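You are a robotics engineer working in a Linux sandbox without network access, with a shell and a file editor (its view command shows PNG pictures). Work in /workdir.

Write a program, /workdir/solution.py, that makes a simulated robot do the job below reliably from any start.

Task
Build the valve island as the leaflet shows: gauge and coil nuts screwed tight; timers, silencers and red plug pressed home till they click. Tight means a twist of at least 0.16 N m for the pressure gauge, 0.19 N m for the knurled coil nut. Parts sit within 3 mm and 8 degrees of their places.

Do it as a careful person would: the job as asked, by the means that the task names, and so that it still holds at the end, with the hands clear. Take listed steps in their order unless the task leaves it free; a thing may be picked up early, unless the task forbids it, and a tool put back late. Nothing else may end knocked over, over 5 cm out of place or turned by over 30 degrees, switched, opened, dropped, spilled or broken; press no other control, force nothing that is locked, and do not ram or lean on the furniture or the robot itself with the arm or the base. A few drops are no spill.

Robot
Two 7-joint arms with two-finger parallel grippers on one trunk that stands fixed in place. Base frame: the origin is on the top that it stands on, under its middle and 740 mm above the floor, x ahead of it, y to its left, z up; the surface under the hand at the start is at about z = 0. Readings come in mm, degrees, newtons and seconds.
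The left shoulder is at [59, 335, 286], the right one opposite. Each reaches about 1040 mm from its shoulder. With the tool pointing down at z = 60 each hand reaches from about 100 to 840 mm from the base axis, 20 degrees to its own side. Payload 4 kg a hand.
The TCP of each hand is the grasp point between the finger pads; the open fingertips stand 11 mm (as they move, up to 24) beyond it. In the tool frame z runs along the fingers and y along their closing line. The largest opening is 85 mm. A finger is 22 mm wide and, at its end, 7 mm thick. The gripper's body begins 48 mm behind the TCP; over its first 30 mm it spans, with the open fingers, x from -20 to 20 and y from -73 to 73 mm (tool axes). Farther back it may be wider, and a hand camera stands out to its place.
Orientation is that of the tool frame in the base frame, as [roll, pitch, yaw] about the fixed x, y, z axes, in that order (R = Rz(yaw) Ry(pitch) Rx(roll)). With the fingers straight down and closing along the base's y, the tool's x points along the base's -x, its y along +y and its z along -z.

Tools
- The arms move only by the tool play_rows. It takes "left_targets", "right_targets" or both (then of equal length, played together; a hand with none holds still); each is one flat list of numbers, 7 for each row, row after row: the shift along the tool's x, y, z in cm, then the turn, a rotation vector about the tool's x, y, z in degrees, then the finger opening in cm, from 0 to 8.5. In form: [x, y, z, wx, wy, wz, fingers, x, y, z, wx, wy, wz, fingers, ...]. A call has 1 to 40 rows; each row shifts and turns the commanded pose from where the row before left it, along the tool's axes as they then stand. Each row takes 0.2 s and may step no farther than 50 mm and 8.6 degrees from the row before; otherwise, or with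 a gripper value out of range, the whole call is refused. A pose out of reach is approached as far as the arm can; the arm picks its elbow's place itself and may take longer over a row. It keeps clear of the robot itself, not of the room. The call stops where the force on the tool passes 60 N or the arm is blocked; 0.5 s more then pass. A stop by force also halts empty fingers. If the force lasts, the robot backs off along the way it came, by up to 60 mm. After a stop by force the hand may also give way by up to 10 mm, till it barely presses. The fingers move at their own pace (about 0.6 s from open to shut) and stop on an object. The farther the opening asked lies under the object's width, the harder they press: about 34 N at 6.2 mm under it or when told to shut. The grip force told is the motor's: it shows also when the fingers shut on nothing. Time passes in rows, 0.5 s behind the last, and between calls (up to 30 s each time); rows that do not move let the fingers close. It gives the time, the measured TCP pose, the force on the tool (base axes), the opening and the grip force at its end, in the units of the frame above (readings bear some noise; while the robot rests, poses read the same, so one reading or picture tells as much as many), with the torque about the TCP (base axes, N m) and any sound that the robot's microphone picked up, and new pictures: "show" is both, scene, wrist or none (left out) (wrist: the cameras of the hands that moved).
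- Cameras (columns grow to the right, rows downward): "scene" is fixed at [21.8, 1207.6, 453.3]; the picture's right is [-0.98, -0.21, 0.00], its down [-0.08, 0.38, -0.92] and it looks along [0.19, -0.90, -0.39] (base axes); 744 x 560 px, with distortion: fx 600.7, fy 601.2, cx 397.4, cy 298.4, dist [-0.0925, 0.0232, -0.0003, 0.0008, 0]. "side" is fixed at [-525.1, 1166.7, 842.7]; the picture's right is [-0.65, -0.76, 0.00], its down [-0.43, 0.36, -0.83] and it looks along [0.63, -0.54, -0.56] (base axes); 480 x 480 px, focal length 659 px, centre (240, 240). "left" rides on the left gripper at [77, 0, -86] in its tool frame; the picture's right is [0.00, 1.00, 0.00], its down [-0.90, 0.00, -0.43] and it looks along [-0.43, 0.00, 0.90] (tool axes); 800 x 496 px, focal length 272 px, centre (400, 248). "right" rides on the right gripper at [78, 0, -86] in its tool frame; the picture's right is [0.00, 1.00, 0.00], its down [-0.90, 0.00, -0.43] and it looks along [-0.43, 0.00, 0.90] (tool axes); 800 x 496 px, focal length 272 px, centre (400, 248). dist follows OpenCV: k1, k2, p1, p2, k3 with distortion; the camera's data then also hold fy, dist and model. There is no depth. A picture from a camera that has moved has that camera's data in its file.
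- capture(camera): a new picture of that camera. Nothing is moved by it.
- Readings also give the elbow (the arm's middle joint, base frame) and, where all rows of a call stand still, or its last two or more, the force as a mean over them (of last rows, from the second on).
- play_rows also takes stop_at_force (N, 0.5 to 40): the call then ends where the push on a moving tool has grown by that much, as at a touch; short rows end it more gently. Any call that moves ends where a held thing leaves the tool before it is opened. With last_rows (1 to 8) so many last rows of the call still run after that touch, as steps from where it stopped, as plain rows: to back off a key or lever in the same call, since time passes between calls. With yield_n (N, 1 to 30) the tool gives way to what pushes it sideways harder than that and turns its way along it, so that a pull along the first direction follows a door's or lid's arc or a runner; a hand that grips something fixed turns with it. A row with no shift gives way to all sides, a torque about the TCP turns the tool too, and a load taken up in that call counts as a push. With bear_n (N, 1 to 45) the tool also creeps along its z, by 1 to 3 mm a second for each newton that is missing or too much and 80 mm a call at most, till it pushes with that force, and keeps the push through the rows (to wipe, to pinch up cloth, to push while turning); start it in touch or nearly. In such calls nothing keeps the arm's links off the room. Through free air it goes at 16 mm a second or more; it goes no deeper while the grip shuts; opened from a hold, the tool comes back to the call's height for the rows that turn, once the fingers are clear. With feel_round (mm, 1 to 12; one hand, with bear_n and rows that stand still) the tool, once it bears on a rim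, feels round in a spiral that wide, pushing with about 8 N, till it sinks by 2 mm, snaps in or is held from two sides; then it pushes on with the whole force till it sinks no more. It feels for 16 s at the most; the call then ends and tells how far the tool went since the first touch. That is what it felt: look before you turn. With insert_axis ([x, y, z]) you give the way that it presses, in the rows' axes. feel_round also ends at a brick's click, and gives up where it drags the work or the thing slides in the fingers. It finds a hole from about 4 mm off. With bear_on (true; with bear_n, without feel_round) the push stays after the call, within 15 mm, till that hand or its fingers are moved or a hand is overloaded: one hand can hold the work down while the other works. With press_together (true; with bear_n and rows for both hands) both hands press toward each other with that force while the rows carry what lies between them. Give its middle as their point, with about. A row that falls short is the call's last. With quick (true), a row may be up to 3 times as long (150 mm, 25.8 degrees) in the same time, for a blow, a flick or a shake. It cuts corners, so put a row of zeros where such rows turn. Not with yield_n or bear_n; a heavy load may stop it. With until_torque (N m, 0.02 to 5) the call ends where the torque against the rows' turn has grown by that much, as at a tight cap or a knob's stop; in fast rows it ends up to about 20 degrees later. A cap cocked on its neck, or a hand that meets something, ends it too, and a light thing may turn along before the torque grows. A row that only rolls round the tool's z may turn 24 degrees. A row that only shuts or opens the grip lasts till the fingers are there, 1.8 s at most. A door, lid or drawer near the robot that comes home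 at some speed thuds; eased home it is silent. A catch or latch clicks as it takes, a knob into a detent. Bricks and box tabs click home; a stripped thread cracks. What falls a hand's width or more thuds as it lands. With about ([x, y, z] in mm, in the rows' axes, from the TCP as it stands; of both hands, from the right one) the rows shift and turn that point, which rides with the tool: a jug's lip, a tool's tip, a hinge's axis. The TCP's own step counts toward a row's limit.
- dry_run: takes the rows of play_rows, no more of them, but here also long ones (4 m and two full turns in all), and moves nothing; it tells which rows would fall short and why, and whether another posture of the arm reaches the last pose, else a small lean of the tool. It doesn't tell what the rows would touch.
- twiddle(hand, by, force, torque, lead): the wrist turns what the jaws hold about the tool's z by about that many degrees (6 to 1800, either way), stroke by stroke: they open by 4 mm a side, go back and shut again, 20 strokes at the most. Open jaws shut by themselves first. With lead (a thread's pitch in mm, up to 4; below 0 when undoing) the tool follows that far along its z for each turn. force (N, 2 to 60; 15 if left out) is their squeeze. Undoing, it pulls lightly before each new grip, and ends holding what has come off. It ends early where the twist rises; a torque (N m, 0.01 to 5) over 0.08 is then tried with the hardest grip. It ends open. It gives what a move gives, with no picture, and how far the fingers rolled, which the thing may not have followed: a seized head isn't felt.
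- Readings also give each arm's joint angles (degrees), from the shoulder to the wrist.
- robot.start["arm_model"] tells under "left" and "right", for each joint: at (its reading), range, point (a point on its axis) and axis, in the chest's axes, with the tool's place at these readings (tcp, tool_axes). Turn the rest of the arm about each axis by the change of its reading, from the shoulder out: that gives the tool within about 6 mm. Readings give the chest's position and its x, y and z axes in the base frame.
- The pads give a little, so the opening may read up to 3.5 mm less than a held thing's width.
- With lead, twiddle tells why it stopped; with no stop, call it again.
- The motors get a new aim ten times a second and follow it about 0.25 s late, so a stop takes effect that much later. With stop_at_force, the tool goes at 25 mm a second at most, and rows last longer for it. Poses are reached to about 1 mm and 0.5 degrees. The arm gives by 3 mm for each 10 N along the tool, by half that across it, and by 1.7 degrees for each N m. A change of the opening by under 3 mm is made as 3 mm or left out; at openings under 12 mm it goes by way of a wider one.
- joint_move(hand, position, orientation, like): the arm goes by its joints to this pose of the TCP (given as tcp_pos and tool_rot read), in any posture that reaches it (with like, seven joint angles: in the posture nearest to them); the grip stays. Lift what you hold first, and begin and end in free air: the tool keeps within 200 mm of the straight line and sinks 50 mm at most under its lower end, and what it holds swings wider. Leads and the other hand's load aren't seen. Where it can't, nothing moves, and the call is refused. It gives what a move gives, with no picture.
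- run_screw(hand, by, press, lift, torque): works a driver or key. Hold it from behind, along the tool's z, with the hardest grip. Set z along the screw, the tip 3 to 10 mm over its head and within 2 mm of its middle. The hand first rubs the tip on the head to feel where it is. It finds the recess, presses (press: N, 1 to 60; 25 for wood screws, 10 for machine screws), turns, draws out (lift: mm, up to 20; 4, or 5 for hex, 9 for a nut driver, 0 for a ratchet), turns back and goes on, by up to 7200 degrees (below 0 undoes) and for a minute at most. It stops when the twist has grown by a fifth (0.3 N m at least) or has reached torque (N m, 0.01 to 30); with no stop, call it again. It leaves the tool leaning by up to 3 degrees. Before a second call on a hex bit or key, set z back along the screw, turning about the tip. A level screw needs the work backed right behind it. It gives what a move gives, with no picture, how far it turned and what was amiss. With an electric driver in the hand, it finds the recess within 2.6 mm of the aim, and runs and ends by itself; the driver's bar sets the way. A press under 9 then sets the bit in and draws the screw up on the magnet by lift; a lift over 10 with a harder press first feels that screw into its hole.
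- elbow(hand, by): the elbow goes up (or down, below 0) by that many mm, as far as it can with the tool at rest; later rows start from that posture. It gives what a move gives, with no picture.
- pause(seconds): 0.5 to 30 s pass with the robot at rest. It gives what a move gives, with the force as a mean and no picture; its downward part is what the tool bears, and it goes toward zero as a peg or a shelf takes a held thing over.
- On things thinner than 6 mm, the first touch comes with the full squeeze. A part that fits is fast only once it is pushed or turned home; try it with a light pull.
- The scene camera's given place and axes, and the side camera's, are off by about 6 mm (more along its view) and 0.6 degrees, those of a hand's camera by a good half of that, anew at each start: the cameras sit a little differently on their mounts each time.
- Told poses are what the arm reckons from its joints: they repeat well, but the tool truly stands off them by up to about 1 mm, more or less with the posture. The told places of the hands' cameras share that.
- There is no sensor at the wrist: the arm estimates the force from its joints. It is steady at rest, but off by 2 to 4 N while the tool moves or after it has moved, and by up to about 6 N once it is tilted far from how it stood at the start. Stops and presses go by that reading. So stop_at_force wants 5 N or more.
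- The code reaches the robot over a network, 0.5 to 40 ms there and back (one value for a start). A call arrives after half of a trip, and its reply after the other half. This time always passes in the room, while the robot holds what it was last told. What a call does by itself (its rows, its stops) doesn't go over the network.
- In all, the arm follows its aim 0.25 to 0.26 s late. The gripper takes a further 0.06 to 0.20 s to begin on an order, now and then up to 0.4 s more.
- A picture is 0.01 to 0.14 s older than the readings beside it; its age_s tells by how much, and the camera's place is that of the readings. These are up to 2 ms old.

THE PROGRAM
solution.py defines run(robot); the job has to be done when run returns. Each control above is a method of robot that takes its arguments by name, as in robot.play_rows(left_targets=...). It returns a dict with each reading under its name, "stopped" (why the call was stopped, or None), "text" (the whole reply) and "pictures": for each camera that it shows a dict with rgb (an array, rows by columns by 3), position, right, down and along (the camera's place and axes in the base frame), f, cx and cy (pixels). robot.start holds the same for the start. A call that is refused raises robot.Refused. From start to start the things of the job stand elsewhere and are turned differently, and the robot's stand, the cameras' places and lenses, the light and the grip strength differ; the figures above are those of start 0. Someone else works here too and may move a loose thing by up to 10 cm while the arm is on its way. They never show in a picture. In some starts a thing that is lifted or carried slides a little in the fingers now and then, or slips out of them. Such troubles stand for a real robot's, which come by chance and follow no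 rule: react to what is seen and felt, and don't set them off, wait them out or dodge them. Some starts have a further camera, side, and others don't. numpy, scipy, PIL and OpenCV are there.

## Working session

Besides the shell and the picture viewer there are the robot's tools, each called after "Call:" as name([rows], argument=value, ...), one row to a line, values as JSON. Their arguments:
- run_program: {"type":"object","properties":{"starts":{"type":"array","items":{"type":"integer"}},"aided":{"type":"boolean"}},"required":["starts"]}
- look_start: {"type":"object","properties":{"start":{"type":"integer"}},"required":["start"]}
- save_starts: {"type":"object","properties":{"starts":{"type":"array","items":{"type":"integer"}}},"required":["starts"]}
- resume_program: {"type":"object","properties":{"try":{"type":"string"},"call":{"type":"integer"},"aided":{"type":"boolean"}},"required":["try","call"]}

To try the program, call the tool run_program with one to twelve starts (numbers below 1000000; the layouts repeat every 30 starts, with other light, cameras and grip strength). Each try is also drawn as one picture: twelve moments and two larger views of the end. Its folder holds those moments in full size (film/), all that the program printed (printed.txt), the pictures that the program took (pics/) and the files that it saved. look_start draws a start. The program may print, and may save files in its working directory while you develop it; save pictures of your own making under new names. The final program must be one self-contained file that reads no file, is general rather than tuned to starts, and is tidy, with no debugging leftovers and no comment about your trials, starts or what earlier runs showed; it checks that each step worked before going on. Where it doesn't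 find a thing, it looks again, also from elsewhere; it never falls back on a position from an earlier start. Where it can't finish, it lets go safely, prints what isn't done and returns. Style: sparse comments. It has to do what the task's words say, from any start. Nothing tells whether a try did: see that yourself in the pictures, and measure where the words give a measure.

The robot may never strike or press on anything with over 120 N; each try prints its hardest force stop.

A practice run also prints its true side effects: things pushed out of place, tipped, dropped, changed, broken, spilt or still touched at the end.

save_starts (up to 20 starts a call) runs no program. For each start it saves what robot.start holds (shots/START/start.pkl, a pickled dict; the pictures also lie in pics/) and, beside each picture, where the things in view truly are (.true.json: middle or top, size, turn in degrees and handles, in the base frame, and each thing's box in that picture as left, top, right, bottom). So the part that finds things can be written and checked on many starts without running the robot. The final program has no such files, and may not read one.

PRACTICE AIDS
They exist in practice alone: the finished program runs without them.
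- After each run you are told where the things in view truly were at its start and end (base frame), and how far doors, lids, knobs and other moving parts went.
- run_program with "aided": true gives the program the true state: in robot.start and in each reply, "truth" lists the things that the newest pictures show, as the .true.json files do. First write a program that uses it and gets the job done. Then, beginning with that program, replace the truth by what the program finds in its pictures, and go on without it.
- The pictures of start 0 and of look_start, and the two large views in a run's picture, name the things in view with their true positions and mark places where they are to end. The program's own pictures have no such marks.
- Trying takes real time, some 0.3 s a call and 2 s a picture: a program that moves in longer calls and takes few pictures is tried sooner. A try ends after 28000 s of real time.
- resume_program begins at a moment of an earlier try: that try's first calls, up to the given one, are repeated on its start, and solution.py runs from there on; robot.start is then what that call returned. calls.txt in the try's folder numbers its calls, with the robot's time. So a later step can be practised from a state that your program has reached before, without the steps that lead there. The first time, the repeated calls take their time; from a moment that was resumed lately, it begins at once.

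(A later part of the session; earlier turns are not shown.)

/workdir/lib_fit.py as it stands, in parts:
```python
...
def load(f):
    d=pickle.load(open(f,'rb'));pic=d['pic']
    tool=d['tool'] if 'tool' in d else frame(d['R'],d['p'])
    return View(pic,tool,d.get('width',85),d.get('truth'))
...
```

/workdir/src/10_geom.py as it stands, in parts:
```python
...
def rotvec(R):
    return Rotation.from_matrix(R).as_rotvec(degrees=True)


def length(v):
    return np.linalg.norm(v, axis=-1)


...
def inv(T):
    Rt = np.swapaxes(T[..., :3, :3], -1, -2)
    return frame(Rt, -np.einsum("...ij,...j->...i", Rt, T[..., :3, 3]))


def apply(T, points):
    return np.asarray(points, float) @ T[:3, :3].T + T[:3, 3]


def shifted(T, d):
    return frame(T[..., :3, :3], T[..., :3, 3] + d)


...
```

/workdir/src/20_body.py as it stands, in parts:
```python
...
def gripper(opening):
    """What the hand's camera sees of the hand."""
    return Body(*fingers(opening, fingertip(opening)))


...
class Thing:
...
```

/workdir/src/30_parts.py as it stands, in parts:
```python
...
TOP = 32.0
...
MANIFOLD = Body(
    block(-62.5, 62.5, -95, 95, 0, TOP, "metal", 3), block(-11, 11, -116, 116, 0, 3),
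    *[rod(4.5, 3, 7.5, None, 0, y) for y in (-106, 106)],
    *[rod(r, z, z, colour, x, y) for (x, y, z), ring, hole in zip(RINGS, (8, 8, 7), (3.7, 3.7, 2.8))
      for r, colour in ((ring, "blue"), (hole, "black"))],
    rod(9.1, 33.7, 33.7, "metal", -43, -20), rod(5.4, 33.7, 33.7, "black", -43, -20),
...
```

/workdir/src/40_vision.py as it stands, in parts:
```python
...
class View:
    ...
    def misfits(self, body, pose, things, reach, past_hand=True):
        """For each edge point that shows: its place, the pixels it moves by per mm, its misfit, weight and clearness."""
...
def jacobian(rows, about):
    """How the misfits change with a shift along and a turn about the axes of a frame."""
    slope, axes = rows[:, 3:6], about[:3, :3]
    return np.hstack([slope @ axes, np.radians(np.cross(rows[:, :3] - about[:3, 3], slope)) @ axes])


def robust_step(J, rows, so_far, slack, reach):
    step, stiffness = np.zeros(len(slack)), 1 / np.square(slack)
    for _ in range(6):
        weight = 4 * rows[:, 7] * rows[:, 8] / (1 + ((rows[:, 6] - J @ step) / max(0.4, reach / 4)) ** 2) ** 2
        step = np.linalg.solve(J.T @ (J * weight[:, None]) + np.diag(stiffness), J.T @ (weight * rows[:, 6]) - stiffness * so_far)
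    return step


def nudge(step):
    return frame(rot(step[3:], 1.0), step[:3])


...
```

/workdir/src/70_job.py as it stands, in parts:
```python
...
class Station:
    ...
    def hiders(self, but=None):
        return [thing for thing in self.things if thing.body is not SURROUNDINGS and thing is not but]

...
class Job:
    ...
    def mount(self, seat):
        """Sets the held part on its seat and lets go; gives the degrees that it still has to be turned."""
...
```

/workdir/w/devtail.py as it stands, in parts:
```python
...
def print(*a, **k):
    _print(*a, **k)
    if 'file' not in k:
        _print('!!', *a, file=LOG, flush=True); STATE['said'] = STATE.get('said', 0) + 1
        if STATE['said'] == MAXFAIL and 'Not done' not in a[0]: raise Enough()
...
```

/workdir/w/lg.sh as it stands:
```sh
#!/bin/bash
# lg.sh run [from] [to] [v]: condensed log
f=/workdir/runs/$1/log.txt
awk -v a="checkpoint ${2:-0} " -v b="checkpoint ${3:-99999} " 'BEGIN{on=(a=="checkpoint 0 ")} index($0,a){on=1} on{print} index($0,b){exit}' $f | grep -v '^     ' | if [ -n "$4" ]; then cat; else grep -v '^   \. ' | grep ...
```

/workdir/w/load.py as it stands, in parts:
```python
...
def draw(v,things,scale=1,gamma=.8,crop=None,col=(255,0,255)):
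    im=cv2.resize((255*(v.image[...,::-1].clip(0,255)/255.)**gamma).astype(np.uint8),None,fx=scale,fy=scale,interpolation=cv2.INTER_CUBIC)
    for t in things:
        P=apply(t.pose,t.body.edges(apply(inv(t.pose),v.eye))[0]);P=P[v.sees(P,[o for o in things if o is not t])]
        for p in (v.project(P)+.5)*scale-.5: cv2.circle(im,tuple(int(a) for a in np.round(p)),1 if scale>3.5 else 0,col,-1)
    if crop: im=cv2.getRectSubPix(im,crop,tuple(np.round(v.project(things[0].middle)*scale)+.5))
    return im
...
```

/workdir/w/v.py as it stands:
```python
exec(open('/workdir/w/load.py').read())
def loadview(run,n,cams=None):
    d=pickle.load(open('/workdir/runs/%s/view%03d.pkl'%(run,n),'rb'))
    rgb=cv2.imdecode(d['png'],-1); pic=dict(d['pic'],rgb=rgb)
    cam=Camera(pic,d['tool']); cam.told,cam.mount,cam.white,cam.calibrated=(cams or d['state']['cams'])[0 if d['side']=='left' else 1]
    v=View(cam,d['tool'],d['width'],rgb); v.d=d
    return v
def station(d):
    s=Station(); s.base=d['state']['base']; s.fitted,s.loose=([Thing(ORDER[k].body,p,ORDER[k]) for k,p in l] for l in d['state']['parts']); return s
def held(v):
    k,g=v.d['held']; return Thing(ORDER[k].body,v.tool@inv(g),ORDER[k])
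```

```bash
cd /workdir && nproc && python - <<'E'
import pickle,glob
import numpy as np
for s in range(30):
    try: d=pickle.load(open(f'shots/{s}/start.pkl','rb'))
    except Exception as e: print(s,'none'); continue
    P=d['pictures']
    print(s,[ (k,P[k]['rgb'].shape[:2],round(P[k]['f'],1),round(P[k]['cx'],1),round(P[k]['cy'],1),'dist' in P[k]) for k in ('left','right')], list(P))
print(P['left'].keys())
E
grep -n "^view" runs/015_start8/log.txt | head -20 | cut -c1-200
```

```text
2
0 [('left', (496, 800), 272.3, 400.0, 248.0, False), ('right', (496, 800), 272.3, 400.0, 248.0, False)] ['scene', 'right', 'left', 'side']
1 [('left', (496, 800), 272.3, 400.0, 248.0, False), ('right', (496, 800), 272.3, 400.0, 248.0, False)] ['scene', 'right', 'left', 'side']
2 [('left', (496, 800), 272.3, 400.0, 248.0, False), ('right', (496, 800), 272.3, 400.0, 248.0, False)] ['scene', 'right', 'left', 'side']
3 [('left', (496, 800), 272.3, 400.0, 248.0, False), ('right', (496, 800), 272.3, 400.0, 248.0, False)] ['scene', 'right', 'left', 'side']
4 [('left', (496, 800), 272.3, 400.0, 248.0, False), ('right', (496, 800), 272.3, 400.0, 248.0, False)] ['scene', 'right', 'left', 'side']
5 [('left', (496, 800), 272.3, 400.0, 248.0, False), ('right', (496, 800), 272.3, 400.0, 248.0, False)] ['scene', 'right', 'left', 'side']
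6 [('left', (496, 800), 272.3, 400.0, 248.0, False), ('right', (496, 800), 272.3, 400.0, 248.0, False)] ['scene', 'right', 'left', 'side']
7 [('left', (496, 800), 272.3, 400.0, 248.0, False), ('right', (496, 800), 272.3, 400.0, 248.0, False)] ['scene', 'right', 'left', 'side']
8 [('left', (496, 800), 272.3, 400.0, 248.0, False), ('right', (496, 800), 272.3, 400.0, 248.0, False)] ['scene', 'right', 'left', 'side']
9 [('left', (496, 800), 272.3, 400.0, 248.0, False), ('right', (496, 800), 272.3, 400.0, 248.0, False)] ['scene', 'right', 'left', 'side']
10 [('left', (496, 800), 272.3, 400.0, 248.0, False), ('right', (496, 800), 272.3, 400.0, 248.0, False)] ['scene', 'right', 'left', 'side']
11 [('left', (496, 800), 272.3, 400.0, 248.0, False), ('right', (496, 800), 272.3, 400.0, 248.0, False)] ['scene', 'right', 'left', 'side']
12 [('left', (496, 800), 272.3, 400.0, 248.0, False), ('right', (496, 800), 272.3, 400.0, 248.0, False)] ['scene', 'right', 'left', 'side']
13 [('left', (496, 800), 272.3, 400.0, 248.0, False), ('right', (496, 800), 272.3, 400.0, 248.0, False)] ['scene', 'right', 'left', 'side']
14 [('left', (496, 800), 272.3, 400.0, 248.0, False), ('right', (496, 800), 272.3, 400.0, 248.0, False)] ['scene', 'right', 'left', 'side']
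15 [('left', (496, 800), 272.3, 400.0, 248.0, False), ('right', (496, 800), 272.3, 400.0, 248.0, False)] ['scene', 'right', 'left', 'side']
16 [('left', (496, 800), 272.3, 400.0, 248.0, False), ('right', (496, 800), 272.3, 400.0, 248.0, False)] ['scene', 'right', 'left', 'side']
17 [('left', (496, 800), 272.3, 400.0, 248.0, False), ('right', (496, 800), 272.3, 400.0, 248.0, False)] ['scene', 'right', 'left', 'side']
18 [('left', (496, 800), 272.3, 400.0, 248.0, False), ('right', (496, 800), 272.3, 400.0, 248.0, False)] ['scene', 'right', 'left', 'side']
19 [('left', (496, 800), 272.3, 400.0, 248.0, False), ('right', (496, 800), 272.3, 400.0, 248.0, False)] ['scene', 'right', 'left', 'side']
20 [('left', (496, 800), 272.3, 400.0, 248.0, False), ('right', (496, 800), 272.3, 400.0, 248.0, False)] ['scene', 'right', 'left', 'side']
21 [('left', (496, 800), 272.3, 400.0, 248.0, False), ('right', (496, 800), 272.3, 400.0, 248.0, False)] ['scene', 'right', 'left', 'side']
22 [('left', (496, 800), 272.3, 400.0, 248.0, False), ('right', (496, 800), 272.3, 400.0, 248.0, False)] ['scene', 'right', 'left', 'side']
23 [('left', (496, 800), 272.3, 400.0, 248.0, False), ('right', (496, 800), 272.3, 400.0, 248.0, False)] ['scene', 'right', 'left', 'side']
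24 [('left', (496, 800), 272.3, 400.0, 248.0, False), ('right', (496, 800), 272.3, 400.0, 248.0, False)] ['scene', 'right', 'left', 'side']
25 [('left', (496, 800), 272.3, 400.0, 248.0, False), ('right', (496, 800), 272.3, 400.0, 248.0, False)] ['scene', 'right', 'left', 'side']
26 [('left', (496, 800), 272.3, 400.0, 248.0, False), ('right', (496, 800), 272.3, 400.0, 248.0, False)] ['scene', 'right', 'left', 'side']
27 [('left', (496, 800), 272.3, 400.0, 248.0, False), ('right', (496, 800), 272.3, 400.0, 248.0, False)] ['scene', 'right', 'left', 'side']
28 [('left', (496, 800), 272.3, 400.0, 248.0, False), ('right', (496, 800), 272.3, 400.0, 248.0, False)] ['scene', 'right', 'left', 'side']
29 [('left', (496, 800), 272.3, 400.0, 248.0, False), ('right', (496, 800), 272.3, 400.0, 248.0, False)] ['scene', 'right', 'left', 'side']
dict_keys(['position', 'right', 'down', 'along', 'f', 'cx', 'cy', 'age_s', 'rgb'])
6:view 1 <[333.7, 119.9, 212.4] z[-0.3, 0.17, -0.94] x[-0.81, 0.47, 0.34]> [-0.07,0.03,-0.01] [0.02,0.01,0.37]
8:view 2 <[225.6, 162.8, 229.6] z[0.26, 0.0, -0.97] x[-0.97, 0.0, -0.26]> [0.02,-0.03,0.02] [-0.37,-0.27,-0.01]
10:view 3 <[258.8, 196.2, 229.2] z[-0.0, -0.26, -0.97] x[0.0, 0.97, -0.26]> [-0.01,0.05,0.01] [-0.47,1.09,0.16]
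12:view 4 <[292.1, 163.7, 228.9] z[-0.26, 0.0, -0.97] x[0.97, -0.0, -0.26]> [-0.0,-0.03,-0.03] [1.02,1.36,-0.07]
14:view 5 <[171.5, 163.9, 213.1] z[0.34, 0.0, -0.94] x[0.94, 0.0, 0.34]> [0.09,-0.02,-0.01] [0.76,1.22,0.34]
16:view 6 <[258.7, 130.4, 229.3] z[-0.0, 0.26, -0.97] x[0.0, -0.97, -0.26]> [-0.04,-0.02,-0.03] [1.39,-0.13,0.15]
20:view 7 <[242.1, 45.1, 123.1] z[-0.0, -0.34, -0.94] x[0.0, -0.94, 0.34]> [0.01,-0.05,0.0] [0.9,0.57,0.36]
22:view 8 <[30.6, 149.8, 142.7] z[-0.0, -0.0, -1.0] x[0.87, 0.5, -0.0]> [0.08,-0.02,0.04] [0.59,1.35,0.39]
24:view 9 <[238.2, 321.0, 143.0] z[-0.0, 0.0, -1.0] x[-0.0, 1.0, 0.0]> [0.03,0.05,-0.02] [-0.15,1.09,0.23]
251:view 10 <[77.5, 162.8, 221.3] z[0.0, 0.0, -1.0] x[-1.0, -0.0, -0.0]> [-0.07,-0.02,0.03] [-0.21,-0.1,0.26]
253:view 11 <[424.6, -34.1, 146.8] z[-0.26, 0.0, -0.97] x[0.97, 0.0, -0.26]> [-0.03,-0.03,-0.05] [1.21,1.53,-0.17]
255:view 12 <[65.4, -35.2, 146.4] z[-0.22, 0.13, -0.97] x[0.84, -0.48, -0.26]> [-0.01,0.0,-0.03] [1.37,0.69,0.21]
286:view 13 <[82.2, -69.1, 218.1] z[-0.13, 0.22, -0.97] x[0.48, -0.84, -0.26]> [-0.02,-0.06,0.03] [1.23,0.16,0.17]
288:view 14 <[386.4, 166.3, 143.0] z[0.0, 0.0, -1.0] x[1.0, 0.0, 0.0]> [0.04,-0.06,-0.05] [1.03,1.23,0.19]
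290:view 15 <[239.4, 320.7, 142.7] z[0.0, -0.0, -1.0] x[0.0, 1.0, -0.0]> [0.05,0.09,-0.01] [-0.15,0.82,-0.03]
321:view 16 <[25.4, 183.8, 218.1] z[0.23, -0.13, -0.97] x[-0.84, 0.48, -0.26]> [0.01,0.03,-0.01] [-0.74,0.39,-0.04]
323:view 17 <[57.6, 160.4, 147.0] z[0.22, 0.13, -0.97] x[-0.84, -0.49, -0.26]> [0.01,-0.03,-0.03] [0.21,-0.63,0.02]
325:view 18 <[340.9, 165.0, 122.3] z[0.34, -0.0, -0.94] x[0.94, -0.0, 0.34]> [0.06,-0.07,-0.03] [0.59,1.17,0.2]
359:view 19 <[131.5, 262.6, 95.1] z[-0.18, 0.18, -0.97] x[0.68, -0.68, -0.26]> [0.02,0.01,-0.04] [1.59,0.44,-0.16]
370:view 20 <[221.5, 145.9, 85.6] z[-0.23, -0.13, -0.97] x[0.84, 0.48, -0.26]> [0.06,0.02,-0.05] [0.88,1.56,-0.22]
```

```bash
cd /workdir && cat > w/t_cal8.py <<'E'
exec(open('/workdir/w/v.py').read())
run=sys.argv[1]; n=int(sys.argv[2])
late=loadview(run,n+1).d['state']
V=[loadview(run,i,late['cams']) for i in range(int(sys.argv[3]) if len(sys.argv)>3 else 1,n+1)]
base=late['base']
ims=[]
for v in V:
    im=draw(v,[Thing(MANIFOLD,base),Thing(gripper(round(v.opening,1)),v.tool)],scale=1)
    ims.append(im)
cv2.imwrite('w/o.png',np.vstack([np.hstack(ims[i:i+2]) for i in (0,2)]))
E
python w/t_cal8.py 015_start8 6
```

```text
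(no output)
```

View /workdir/w/o.png

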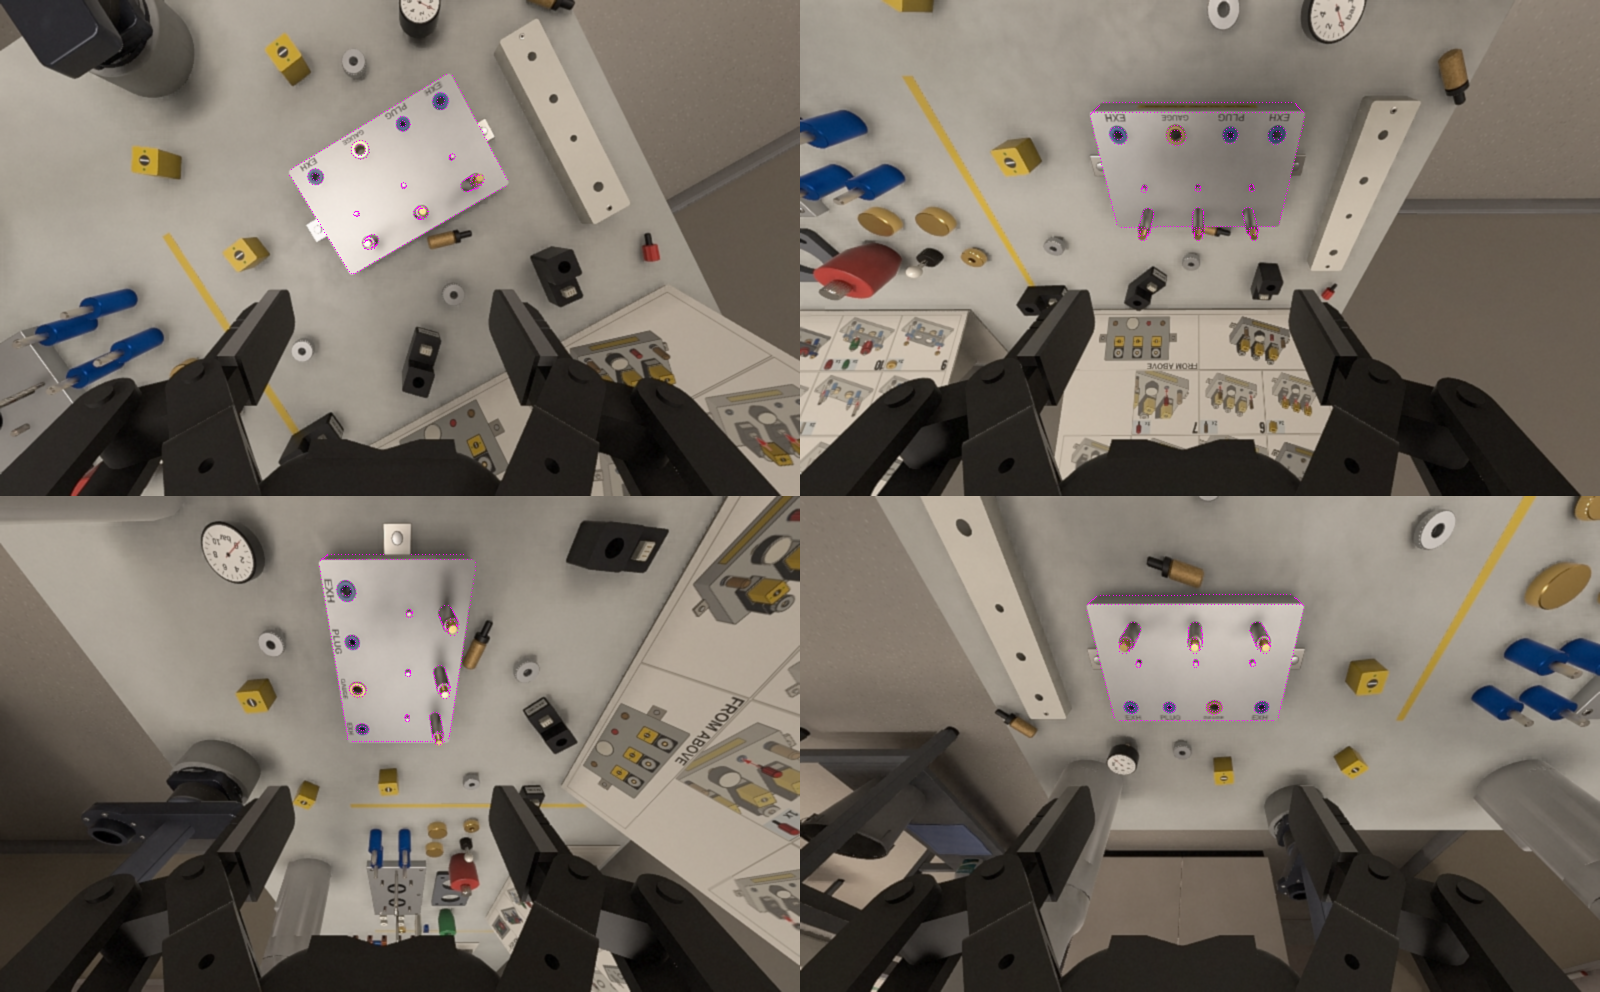

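```bash
cd /workdir && cat > w/t_cal.py <<'E'
exec(open('/workdir/w/v.py').read())
import os,copy
def at(cam,M,M0):
    P=np.array([[0,0,10.],[0,0,60],[30,0,150]])
    return (apply(M@inv(M0),P)-P).round(1).tolist()
def cal2(camera, views, base, thingsl, slack, mslack=(3,3,6,.4,.4,.4), reaches=(12, 10, 8, 6, 4, 3, 2, 2), padw=1):
    slack, so_far = np.array([*mslack, *slack]), np.zeros(12)
    for reach in reaches:
        rows, J = [], []
        for view,things in zip(views,thingsl):
            seen = view.misfits(MANIFOLD, base, things, reach)
            pads = view.misfits(gripper(round(view.opening, 1)), view.tool, [], reach, past_hand=False)
            pads[:,7]*=padw*(view.d['held'] is None)
            rows += [seen, pads]
            J += [np.hstack([-jacobian(seen, view.pose), jacobian(seen, base)]),
                  np.hstack([-jacobian(pads, view.pose), np.zeros((len(pads), 6))])]
        step = robust_step(np.vstack(J), np.vstack(rows), so_far, slack, reach)
        camera.mount, base, so_far = camera.mount @ nudge(step[:6]), base @ nudge(step[6:]), so_far + step
    return base
def load(run):
    n=len(glob.glob(f'runs/{run}/view*.pkl'))
    V=[loadview(run,i) for i in range(1,n+1)]
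    side=V[-1].d['side'] if len(V)<12 else V[10].d['side']
    V=[v for v in V if v.d['side']==side]
    cam=V[-1].camera
    for v in V: v.camera=cam
    T=[[t for t in station(v.d).hiders() if t.body is not MANIFOLD]+([held(v)] if v.d['held'] else []) if v.d['state']['base'] is not None else [] for v in V]
    return cam,V,T,V[-1].d['state']['base']
if __name__=='__main__':
  for run in sys.argv[1:]:
    cam,V,T,base=load(run); M0=cam.mount.copy()
    print(run,len(V),base[:3,3])
    for name,kw in (('all',{}),('all nopads',dict(padw=0)),('all pads x5',dict(padw=5))):
        cam.mount=M0.copy()
        b=cal2(cam,V,base,T,(10,10,.6,.05,.05,2),mslack=(10,10,10,2,2,2),reaches=(6,4,3,2,2),**kw)
        d=inv(cam.told)@cam.mount
        print('  ',name,b[:3,3],d[:3,3],rotvec(d[:3,:3]),'shift at tcp',at(cam,cam.mount,M0))
E
time python w/t_cal.py 015_start8 015_start2 014_start22 014_start24 015_start12 015_start17
```

```text
015_start8 46 [260.21 164.74  -0.78]
   all [260.35 164.71   0.14] [3.24 2.5  2.53] [ 0.14 -0.15  0.05] shift at tcp [[-3.8, 1.6, -0.4], [-2.8, 1.3, -0.4], [-0.9, 0.6, -1.1]]
   all nopads [260.37 164.71   0.21] [3.33 2.66 2.48] [ 0.17 -0.17  0.03] shift at tcp [[-3.8, 1.7, -0.5], [-2.8, 1.3, -0.5], [-1.0, 0.6, -1.1]]
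   all pads x5 [260.06 164.4    1.58] [ 1.27 -3.3  -0.98] [-1.28  0.21  0.14] shift at tcp [[0.7, 0.3, -3.0], [0.4, 0.3, -3.0], [0.0, 0.1, -2.9]]
015_start2 48 [260.16 564.97   0.28]
   all [260.25 564.94   0.16] [ 0.52 -2.1  -3.27] [ 0.18 -0.36  0.4 ] shift at tcp [[0.8, -0.0, -0.5], [0.6, -0.0, -0.5], [0.3, -0.1, -0.4]]
   all nopads [260.27 564.94   0.27] [ 0.57 -1.9  -3.33] [ 0.21 -0.37  0.41] shift at tcp [[0.7, -0.0, -0.6], [0.6, -0.0, -0.6], [0.3, -0.1, -0.5]]
   all pads x5 [260.2  564.94  -0.21] [ 0.41 -2.78 -3.07] [ 0.06 -0.33  0.37] shift at tcp [[1.1, -0.1, -0.2], [0.9, -0.0, -0.2], [0.3, -0.1, -0.0]]
014_start22 51 [259.31 214.69   0.01]
   all [259.42 214.67  -0.07] [ 1.74 -0.32 -0.8 ] [0.26 0.33 0.03] shift at tcp [[0.2, -0.2, -0.2], [0.2, -0.1, -0.2], [0.1, 0.0, -0.2]]
   all nopads [259.42 214.67  -0.07] [ 1.82 -0.23 -0.77] [0.29 0.31 0.03] shift at tcp [[0.2, -0.1, -0.2], [0.1, -0.1, -0.2], [0.1, 0.0, -0.1]]
   all pads x5 [259.39 214.66   0.05] [ 1.86 -0.82 -0.99] [0.12 0.3  0.02] shift at tcp [[0.5, -0.1, -0.3], [0.3, -0.1, -0.3], [0.0, 0.0, -0.2]]
014_start24 75 [260.1  565.14  -0.19]
   all [260.12 564.93   0.11] [-0.17  0.67 -5.87] [ 0.09  0.35 -0.12] shift at tcp [[-0.4, -0.1, -0.6], [-0.3, -0.1, -0.7], [-0.2, -0.2, -0.7]]
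   all nopads [260.12 564.93   0.13] [-0.17  0.75 -5.86] [ 0.11  0.35 -0.12] shift at tcp [[-0.4, -0.2, -0.6], [-0.3, -0.1, -0.6], [-0.2, -0.2, -0.7]]
   all pads x5 [260.11 564.95  -0.16] [-0.3   0.08 -5.86] [-0.03  0.38 -0.12] shift at tcp [[-0.0, -0.2, -0.6], [-0.1, -0.1, -0.6], [-0.2, -0.2, -0.5]]
015_start12 9 [210.42 515.52  -1.06]
   all [210.41 515.49  -1.41] [ 2.74 -6.88 12.74] [-0.95 -0.37  0.47] shift at tcp [[0.1, 0.1, 0.2], [0.1, 0.0, 0.2], [0.1, 0.1, 0.2]]
   all nopads [210.41 515.46  -0.7 ] [ 4.22 -1.91 13.43] [ 0.01 -0.43 -0.48] shift at tcp [[-3.3, 2.0, -0.1], [-2.5, 1.5, -0.1], [-1.0, 0.4, -0.6]]
   all pads x5 [210.35 515.71  -0.11] [ 2.79 -6.26 11.16] [-0.99 -0.41  0.49] shift at tcp [[0.2, 0.0, -1.6], [0.1, -0.0, -1.6], [0.0, -0.0, -1.5]]
015_start17 9 [209.71 214.65   0.25]
   all [209.69 214.71   0.21] [ 0.24  3.87 -0.83] [-0.04  0.34 -0.03] shift at tcp [[0.4, -0.0, -0.0], [0.3, -0.1, -0.0], [0.1, 0.0, 0.1]]
   all nopads [209.73 214.62   0.24] [ 0.03  4.92 -0.67] [0.17 0.37 0.05] shift at tcp [[-0.3, -0.2, -0.0], [-0.2, -0.2, -0.0], [-0.1, 0.0, -0.1]]
   all pads x5 [209.68 214.71   0.17] [ 0.28  3.64 -0.89] [-0.09  0.33 -0.01] shift at tcp [[0.5, -0.0, -0.0], [0.4, -0.1, -0.0], [0.1, 0.0, 0.1]]
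real	0m23.254s
user	0m22.758s
sys	0m0.572s
```

```bash
cd /workdir && cat > w/t_cal2.py <<'E'
__name__='x'
exec(open('/workdir/w/t_cal.py').read())
for run in sys.argv[1:]:
    cam,V,T,base=load(run); M0=cam.mount.copy()
    b=cal2(cam,V,base,T,(10,10,.6,.05,.05,2),mslack=(10,10,10,2,2,2),reaches=(6,4,3,2,2),padw=0); M=cam.mount.copy()
    d=inv(cam.told)@M
    print(run,len(V),b[:3,3],d[:3,3],rotvec(d[:3,:3]),'used',at(cam,M0,M))
    first=[i for i,v in enumerate(V) if not v.d['state']['cams'][0 if v.d['side']=='left' else 1][3]][-6:]
    rest=[i for i in range(len(V)) if i>first[-1]]
    near=sorted(rest,key=lambda i:length(V[i].eye-base[:3,3]-TOP*Z))
    print('   dist',[round(length(V[i].eye-base[:3,3]-TOP*Z)) for i in first+near[:3]])
    for name,idx in (('first6',first),('first6+survey',first+rest[:3]),('first6+2near',first+near[:2])):
        cam.mount=cam.told.copy()
        b=cal2(cam,[V[i] for i in idx],shifted(base,[2,-2,0]),[T[i] for i in idx],(10,10,.6,.05,.05,2),padw=0)
        print('  ',name,b[:3,3],at(cam,cam.mount,M))
E
time python w/t_cal2.py 015_start8 015_start2 014_start22 014_start24 015_start12 015_start17 013_start22 013_start24 011_start2
```

```text
015_start8 46 [260.37 164.71   0.21] [3.33 2.66 2.48] [ 0.17 -0.17  0.03] used [[3.8, -1.7, 0.6], [2.8, -1.3, 0.6], [0.9, -0.6, 1.2]]
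   dist [289, 290, 288, 288, 290, 289, 126, 130, 141]
   first6 [260.11 164.59  -0.69] [[-0.3, -0.4, 1.0], [-0.3, -0.4, 1.0], [-0.3, -0.2, 1.1]]
   first6+survey [260.14 164.6   -0.68] [[-0.5, -0.0, 1.1], [-0.5, -0.1, 1.1], [-0.4, -0.1, 1.1]]
   first6+2near [260.12 164.59  -0.67] [[0.0, -0.2, 1.1], [-0.1, -0.2, 1.1], [-0.3, -0.1, 1.2]]
015_start2 48 [260.27 564.94   0.27] [ 0.57 -1.9  -3.33] [ 0.21 -0.37  0.41] used [[-0.7, 0.0, 0.6], [-0.6, -0.0, 0.6], [-0.3, 0.1, 0.5]]
   dist [290, 293, 296, 294, 292, 289, 156, 166, 172]
   first6 [260.16 564.98   0.44] [[-0.6, -0.1, 0.3], [-0.5, -0.1, 0.3], [-0.3, 0.0, 0.2]]
   first6+survey [260.15 564.95   0.33] [[-0.3, -0.0, 0.2], [-0.2, -0.0, 0.2], [-0.2, -0.0, 0.2]]
   first6+2near [260.14 564.91   0.35] [[-0.3, -0.1, 0.2], [-0.2, -0.0, 0.2], [-0.1, -0.1, 0.2]]
014_start22 51 [259.42 214.67  -0.07] [ 1.82 -0.23 -0.77] [0.29 0.31 0.03] used [[-0.2, 0.1, 0.2], [-0.1, 0.1, 0.2], [-0.1, -0.0, 0.1]]
   dist [292, 289, 291, 209, 290, 213, 163, 172, 175]
   first6 [259.29 214.64   0.57] [[-0.6, 0.2, -0.4], [-0.5, 0.1, -0.4], [-0.3, -0.0, -0.5]]
   first6+survey [259.32 214.62   0.43] [[-0.5, 0.1, -0.2], [-0.4, 0.0, -0.2], [-0.2, -0.0, -0.2]]
   first6+2near [259.31 214.67  -0.  ] [[-0.0, 0.5, -0.0], [-0.0, 0.4, -0.0], [-0.0, 0.0, -0.0]]
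014_start24 75 [260.12 564.93   0.13] [-0.17  0.75 -5.86] [ 0.11  0.35 -0.12] used [[0.4, 0.2, 0.7], [0.3, 0.1, 0.7], [0.2, 0.2, 0.7]]
   dist [295, 297, 295, 298, 296, 297, 123, 141, 151]
   first6 [260.12 565.17  -0.19] [[-0.2, 0.1, 0.7], [-0.1, 0.0, 0.7], [0.0, 0.3, 0.6]]
   first6+survey [260.1  565.09  -0.28] [[0.0, -0.2, 0.8], [0.1, -0.1, 0.8], [0.1, 0.0, 0.8]]
   first6+2near [260.07 565.08  -0.31] [[0.1, -0.1, 0.7], [0.1, -0.1, 0.7], [0.1, -0.0, 0.7]]
015_start12 9 [210.41 515.46  -0.7 ] [ 4.22 -1.91 13.43] [ 0.01 -0.43 -0.48] used [[3.3, -1.9, 0.1], [2.5, -1.5, 0.1], [1.0, -0.4, 0.6]]
   dist [279, 279, 278, 277, 277, 278, 310, 345]
   first6 [210.42 515.48  -0.55] [[-0.7, -0.6, -0.2], [-0.5, -0.4, -0.2], [-0.2, -0.1, -0.3]]
   first6+survey [210.43 515.45  -0.59] [[-0.6, -0.5, -0.2], [-0.4, -0.3, -0.2], [-0.2, -0.1, -0.3]]
   first6+2near [210.43 515.45  -0.59] [[-0.6, -0.5, -0.2], [-0.4, -0.3, -0.2], [-0.2, -0.1, -0.3]]
015_start17 9 [209.73 214.62   0.24] [ 0.03  4.92 -0.67] [0.17 0.37 0.05] used [[0.3, 0.2, 0.0], [0.2, 0.2, 0.0], [0.1, -0.0, 0.1]]
   dist [213, 290, 213, 292, 291, 290, 246, 248, 313]
   first6 [209.74 214.62   0.25] [[0.0, 0.2, 0.0], [0.0, 0.2, 0.0], [0.0, -0.0, 0.1]]
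   first6+survey [209.73 214.63   0.23] [[0.0, 0.0, 0.0], [0.0, 0.0, 0.0], [0.0, -0.0, 0.0]]
   first6+2near [209.74 214.65   0.26] [[0.1, 0.0, 0.1], [0.1, 0.0, 0.1], [0.0, -0.0, 0.1]]Traceback (most recent call last):
  File "/workdir/w/t_cal2.py", line 4, in <module>
    cam,V,T,base=load(run); M0=cam.mount.copy()
                 ~~~~^^^^^
  File "<string>", line 23, in load
IndexError: list index out of range

real	0m18.104s
user	0m17.860s
sys	0m0.488s
```

```bash
cd /workdir && W=330 bash w/lg.sh 015_start17 18 99999 v | grep -v "^found" | tail -32; cat runs/015_start17/calls.txt | tail -12
```

```text
== checkpoint 18 fitted 0 cpu 2
   . 19 t40 r n5 [190.6,43.2,138.8] e [0.5,0.0,0.2] 0.4 F [0.9,0.9,3.0] Tz -0.16 w 85.20 q [111,33,59,112,-35,54,-125]
view 9 <[190.6, 43.2, 138.8] z[0.01, 0.0, -1.0] x[-0.0, -1.0, -0.0]> [-0.0,0.05,0.07] [-1.15,-0.11,0.07]
   . 21 t43 r n6 [13.9,206.5,141.3] e [1.0,0.7,0.1] 0.3 F [1.1,0.1,-0.6] Tz -0.02 w 85.20 q [117,37,42,99,-46,48,-114]
view 10 <[13.9, 206.5, 141.3] z[-0.13, 0.23, -0.97] x[0.48, -0.84, -0.26]> [-0.01,-0.02,0.08] [-1.52,-0.98,0.25]
   . 23 t50 r n32 [-18.0,213.6,138.6] e [0.9,1.3,0.1] 0.3 F [1.7,-0.3,1.7] Tz 0.04 w 85.20 q [109,42,20,79,-15,62,-87]
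view 11 <[-18.0, 213.6, 138.6] z[0.0, -0.01, -1.0] x[1.0, -0.0, 0.0]> [0.01,-0.02,0.05] [-1.42,-1.86,0.24]
== checkpoint 24 fitted 0 cpu 20
pick left pressure gauge [172.81,446.33,20.14] cost 75.67 <[172.7, 465.2, 29.6] z[0.0, -0.71, -0.7] x[-0.0, 0.7, -0.71]> [73.0,50.0,121.0,-15.0,54.0,-3.0] 40 10
   . 25 t72 r n24 [21.5,209.9,143.9] e [-332.9,709.8,-256.1] 32.3 F [1.3,1.0,1.3] Tz -0.15 w 85.20 q [105,40,19,81,-14,61,-81]
!! Trying again: the right hand didn't get to its place.
== checkpoint 25 fitted 0 cpu 21
pick left pressure gauge [172.81,446.33,20.14] cost 75.67 <[172.7, 465.2, 29.6] z[0.0, -0.71, -0.7] x[-0.0, 0.7, -0.71]> [73.0,50.0,121.0,-15.0,54.0,-3.0] 40 10
   . 26 t73 r n23 [22.8,209.9,144.0] e [-331.6,709.8,-256.0] 32.3 F [0.8,1.1,1.2] Tz -0.05 w 85.20 q [104,40,19,81,-14,61,-81]
!! Trying again: the right hand didn't get to its place.
== checkpoint 26 fitted 0 cpu 22
pick left pressure gauge [172.81,446.33,20.14] cost 75.67 <[172.7, 465.2, 29.6] z[0.0, -0.71, -0.7] x[-0.0, 0.7, -0.71]> [73.0,50.0,121.0,-15.0,54.0,-3.0] 40 10
   . 27 t75 r n23 [22.7,209.8,143.9] e [-331.7,709.7,-256.1] 32.3 F [0.7,1.1,1.1] Tz -0.05 w 85.20 q [104,40,19,81,-14,61,-81]
!! Trying again: the right hand didn't get to its place.
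== checkpoint 27 fitted 0 cpu 23
pick left pressure gauge [172.81,446.33,20.14] cost 75.67 <[172.7, 465.2, 29.6] z[0.0, -0.71, -0.7] x[-0.0, 0.7, -0.71]> [73.0,50.0,121.0,-15.0,54.0,-3.0] 40 10
   . 28 t76 r n23 [22.7,209.8,144.0] e [-331.7,709.7,-256.0] 32.3 F [0.8,1.1,1.1] Tz -0.05 w 85.20 q [104,40,19,81,-14,61,-81]
!! Trying again: the right hand didn't get to its place.
   . 29 t77 r n23 [22.7,209.8,144.0] e [-331.7,709.7,-256.0] 32.3 F [0.8,1.1,1.2] Tz -0.05 w 85.20 q [104,40,19,81,-14,61,-81]
!! Not done: 1 of 1, pressure gauge.
!! Not done: 3 of 3, coil.
!! Not done: 3 of 3, coil nut.
!! Not done: 3 of 3, timer.
!! Not done: 2 of 2, silencer.
!! Not done: 1 of 1, red plug.
18 38.0 s capture
19 40.3 s play_rows
20 40.3 s capture
21 42.8 s play_rows
22 42.8 s capture
23 50.5 s play_rows
24 50.5 s capture
25 71.5 s play_rows
26 73.2 s play_rows
27 74.9 s play_rows
28 76.5 s play_rows
29 77.4 s play_rows
```

View /workdir/runs/015_start17/film.png

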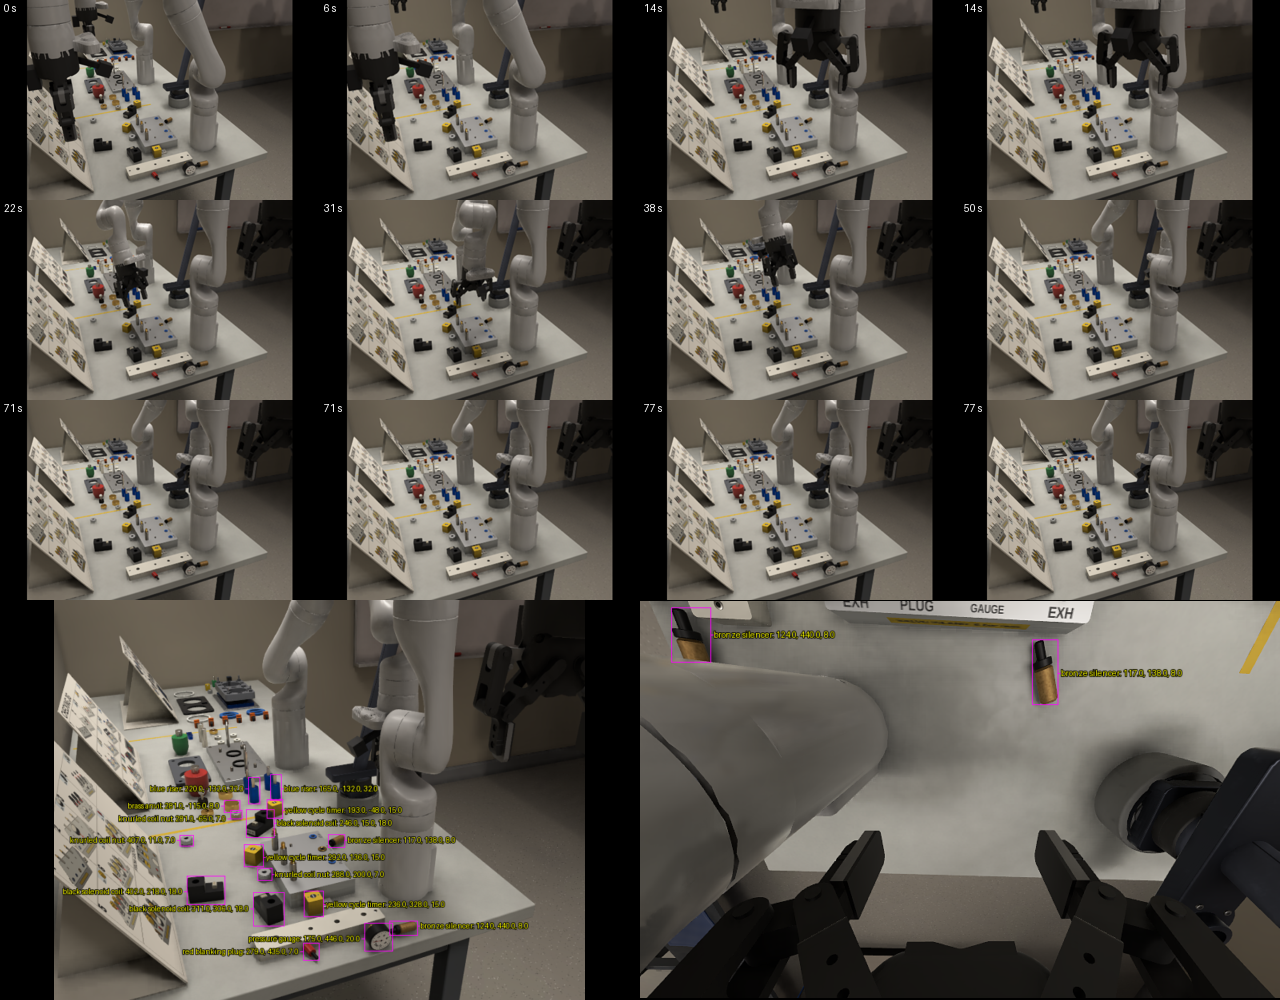

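```bash
cd /workdir && W=230 bash w/lg.sh 015_start8 187 99999 v | grep -v "^view" | sed 's/ q \[.*\]//' | head -90
```

```text
== checkpoint 187 fitted 4 cpu 46
pick right coil nut [402.21,153.84,6.3] cost 22.96 <[409.3, 153.8, 28.7] z[-0.26, 0.0, -0.97] x[-0.97, -0.0, 0.26]> [48.0,62.0,57.0,12.0,71.0,-137.0] 25 10
   . 188 t367 r n5 [409.4,153.9,83.9] e [0.1,0.1,0.2] 0.2 F [0.5,1.0,-2.4] Tz -0.01 w 35.20
confirm coil nut [-2.56,-1.03,-0.02] 0.04 0.59
   . 190 t368 r n1 [406.6,153.2,70.7] e [-0.1,0.4,0.0] 0.1 F [0.8,1.4,-2.0] Tz -0.10 w 35.20
   . 191 t369 r n6 [406.3,152.5,42.4] e [-0.6,0.2,-0.2] 0.2 F [-0.5,0.4,-1.3] Tz -0.13 w 35.20
   . 192 t370 r n2 [406.2,152.8,33.3] e [-1.1,0.2,-0.6] 0.2 F [-0.4,0.6,-0.5] Tz -0.05 w 35.20
   . 193 t371 r n1 [407.5,152.7,29.2] e [-0.4,0.2,-0.1] 0.2 F [-1.3,0.8,-0.8] Tz -0.19 w 35.20
   . 194 t372 r n1 [407.5,152.8,29.2] e [-0.4,0.3,-0.1] 0.2 F [-1.3,1.0,-0.7] Tz -0.18 w 24.90
put True <[302.4, 220.7, 67.2] z[0.0, 0.0, 1.0] x[1.0, -0.0, -0.0]> cost 19.49 <[296.8, 215.2, 97.1] z[0.18, 0.18, -0.97] x[0.69, 0.68, 0.26]> [70.0,42.0,88.0,-11.0,37.0,33.0]
   . 195 t374 r n23 [390.1,166.4,105.8] e [93.3,-48.8,-12.6] 106.3 F [-1.1,0.1,-2.6] Tz -0.22 w 0.00 STOP the held thing left the tool; the co
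!! Trying again: the coil nut slipped out of the fingers.
   . 196 t375 r n2 [390.0,166.4,161.0] e [-0.1,0.0,0.2] 0.1 F [0.8,0.8,-2.7] Tz -0.17 w 0.00
== checkpoint 196 fitted 4 cpu 46
pick right coil nut [371.01,-29.64,6.23] cost 23.14 <[377.8, -31.6, 28.6] z[-0.25, 0.07, -0.97] x[-0.93, 0.25, 0.26]> [35.0,45.0,99.0,16.0,47.0,-142.0] 25 10
   . 197 t377 r n5 [377.4,-31.4,84.2] e [-0.4,0.2,0.6] 0.3 F [-0.1,2.7,-3.4] Tz 0.06 w 34.80
confirm coil nut [-1.78,-0.91,-0.02] 0.05 0.60
   . 199 t378 r n1 [375.8,-33.2,71.0] e [-0.3,-0.7,0.4] 0.4 F [0.2,2.2,-1.2] Tz 0.06 w 34.80
   . 200 t379 r n6 [375.9,-31.6,41.8] e [-0.4,0.2,-0.4] 0.3 F [0.1,0.6,-1.6] Tz 0.04 w 34.80
   . 201 t380 r n2 [376.2,-32.4,33.9] e [-0.3,0.3,-0.1] 0.4 F [1.6,0.0,-1.7] Tz -0.07 w 34.80
   . 202 t381 r n2 [376.2,-32.5,28.5] e [-0.1,0.3,-0.2] 0.3 F [1.0,0.9,-1.6] Tz -0.02 w 34.80
   . 203 t382 r n1 [376.2,-32.5,28.5] e [-0.1,0.3,-0.2] 0.3 F [1.0,0.9,-1.5] Tz -0.02 w 24.90
put True <[302.2, 164.7, 67.2] z[0.0, 0.0, 1.0] x[1.0, -0.0, -0.0]> cost 22.02 <[307.3, 159.6, 96.5] z[-0.18, 0.18, -0.97] x[-0.68, 0.69, 0.26]> [55.0,43.0,86.0,19.0,50.0,-92.0]
   . 204 t384 r n10 [306.6,160.1,117.6] e [-0.7,0.5,-0.2] 0.3 F [-0.1,1.1,-1.4] Tz -0.04 w 24.90
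   truth in hand [1.48,-1.11,0.73] 173.00 1
in hand [0.73,-0.29,0.27] [-0.05,-0.22,-0.01] 7.66 [-10.75,-0.49,4.25] [-0.07,-30.92,-0.02] 9.27 
local base [-1.8,0.52,0.1] 0.57
   . 206 t386 r n1 [307.1,159.6,117.8] e [-0.2,-0.0,-0.0] 0.2 F [0.4,1.1,-1.7] Tz -0.16 w 24.90
   . 207 t386 r n2 [306.1,160.0,111.9] e [-0.5,0.2,-0.1] 0.3 F [-0.4,1.1,-1.7] Tz -0.10 w 24.90
   . 208 t387 r n2 [306.3,160.0,108.5] e [-0.6,0.4,-0.1] 0.2 F [-0.7,0.7,-1.7] Tz -0.22 w 24.90
   . 209 t389 r n6 [306.2,161.1,104.0] e [-0.8,1.6,1.7] 0.0 F [-1.9,2.3,2.8] Tz -0.18 w 24.90
enter [-0.16,1.39,-1.96]
   . 210 t400 r n30 [302.3,171.0,103.1] e [2.4,-2.9,1.6] 0.8 F [1.0,-4.5,1.1] Tz 0.13 w 24.40
let go at 6.54 False
   . 211 t402 r n1 [302.3,170.9,102.9] e [2.4,-3.0,1.4] 0.8 F [-1.3,0.1,-2.1] Tz 0.08 w 34.30
   . 212 t410 r n40 [304.3,170.3,152.4] e [-0.6,0.0,0.4] 0.4 F [0.8,-0.1,-1.3] Tz -0.18 w 34.30
   . 213 t412 r n5 [304.9,170.4,133.1] e [-0.5,0.2,0.4] 0.2 F [1.7,0.8,-0.8] Tz -0.03 w 34.30
   . 214 t414 r n7 [304.8,170.4,98.2] e [-0.6,0.2,0.5] 0.2 F [2.6,0.9,-2.0] Tz -0.07 w 34.30
   . 215 t415 r n2 [304.9,170.6,98.8] e [-0.5,0.4,1.1] 0.2 F [2.5,1.0,-1.9] Tz -0.07 w 34.30
   . 216 t420 r n14 [300.7,170.7,98.3] e [2.1,-1.4,1.6] 0.6 F [3.8,-4.8,-0.3] Tz 0.00 w 24.90
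stroke 300.00 False 1675.00 [0.14, 0.16, 0.0] 42.80
   . 217 t427 r n17 [305.6,169.9,98.6] e [0.2,-0.3,0.9] 0.2 F [0.7,0.4,-1.7] Tz -0.16 w 34.80
   . 218 t436 r n14 [300.7,170.6,97.9] e [2.1,-1.5,1.2] 0.3 F [4.3,-4.1,-0.3] Tz -0.04 w 24.90
stroke 300.00 False 1375.00 [0.05, 0.02, -0.04] 42.80
   . 219 t442 r n17 [305.3,169.6,99.2] e [-0.1,-0.6,1.5] 0.3 F [0.8,-0.4,-1.9] Tz -0.06 w 34.80
   . 220 t448 r n14 [300.8,170.3,98.8] e [2.2,-1.8,2.1] 0.5 F [4.2,-4.8,-0.7] Tz 0.08 w 24.90
stroke 300.00 False 1075.00 [0.14, -0.05, 0.08] 42.90
   . 221 t454 r n17 [305.2,169.9,99.1] e [-0.2,-0.3,1.4] 0.4 F [-0.2,0.2,-1.2] Tz -0.18 w 34.80
   . 222 t461 r n14 [296.9,163.7,99.7] e [-1.7,-8.4,3.0] 86.2 F [1.0,-0.9,0.8] Tz 0.08 w 24.90 STOP the torque grew by the amount asked;
stroke 207.69 True 867.31 [0.2, -0.04, 0.08] 42.90
   . 223 t465 r n12 [306.0,170.2,97.6] e [0.6,-0.0,-0.1] 0.4 F [0.7,-0.3,-4.0] Tz -0.09 w 34.80
   . 224 t470 r n17 [304.1,159.2,96.7] e [1.8,0.8,-0.6] 0.3 F [3.0,3.9,-1.7] Tz -0.01 w 24.40
stroke 120.00 False 747.31 [0.01, 0.07, -0.01] 42.80
   . 225 t473 r n8 [306.0,169.9,97.7] e [0.6,-0.3,-0.0] 0.4 F [1.2,0.3,-1.6] Tz -0.15 w 35.20
   . 226 t480 r n14 [300.5,171.0,96.9] e [1.9,-1.1,0.2] 0.5 F [2.7,-5.1,-0.2] Tz 0.03 w 24.40
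stroke 300.00 False 447.31 [0.17, 0.02, 0.03] 42.30
   . 227 t487 r n17 [306.9,169.8,98.7] e [1.5,-0.4,1.0] 0.3 F [0.1,-0.7,-1.9] Tz -0.01 w 35.20
   . 228 t487 r n1 [304.3,170.0,97.1] e [0.3,-0.7,0.4] 0.4 F [0.2,0.2,-1.1] Tz -0.13 w 35.20
   . 229 t494 r n14 [300.8,169.6,96.6] e [3.3,-1.4,0.9] 0.3 F [5.6,-1.9,-0.2] Tz -0.15 w 24.40
stroke 300.00 False 147.31 [0.01, 0.02, -0.15] 42.70
   . 230 t501 r n17 [305.8,170.1,97.9] e [0.4,-0.1,0.2] 0.5 F [0.4,1.0,-0.7] Tz 0.01 w 35.20
   . 231 t504 r n14 [302.7,158.2,97.6] e [4.1,-13.9,0.9] 168.7 F [1.3,-1.2,-1.4] Tz -0.29 w 24.40 STOP the torque grew by the amount asked;
stroke 138.46 True 8.85 [0.12, 0.12, -0.29] 43.30
   . 232 t507 r n8 [304.8,170.6,97.6] e [-0.6,0.4,-0.1] 0.9 F [0.6,0.2,-3.2] Tz 0.01 w 35.20
   . 233 t509 r n17 [307.9,168.6,97.8] e [5.6,10.2,0.5] 108.1 F [-0.2,-4.6,-2.2] Tz -0.38 w 24.40 STOP the torque grew by the amount asked;
stroke 15.00 True -6.15 [0.22, 0.22, -0.38] 43.10
   . 234 t510 r n1 [308.4,169.0,98.1] e [0.5,0.4,0.3] 0.1 F [0.3,-1.8,-3.4] Tz -0.28 w 35.20
   . 235 t510 r n2 [308.1,168.6,153.6] e [0.2,0.0,0.8] 0.1 F [-1.2,0.5,-2.8] Tz -0.24 w 35.20
local base [-0.82,-1.16,0.56] 0.64
height coil nut [0.6,-0.88,0.31] 0.22 0.24
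   . 237 t512 r n2 [331.0,180.5,218.3] e [0.8,-0.0,0.0] 0.3 F [-0.9,-0.1,-2.6] Tz -0.15 w 35.20
local base [0.43,0.34,-0.16] 0.65
height coil nut [0.03,-0.16,8.59] 0.06 0.17
!! Trying again: the coil nut didn't stay on its seat.
   . 239 t518 r n31 [353.9,-500.7,398.3] e [-0.4,-0.6,-1.7] 0.2 F [1.6,0.6,-0.9] Tz -0.08 w 35.20
!! Not done: 3 of 3, coil nut.
!! Not done: 3 of 3, timer.
!! Not done: 2 of 2, silencer.
!! Not done: 1 of 1, red plug.
```

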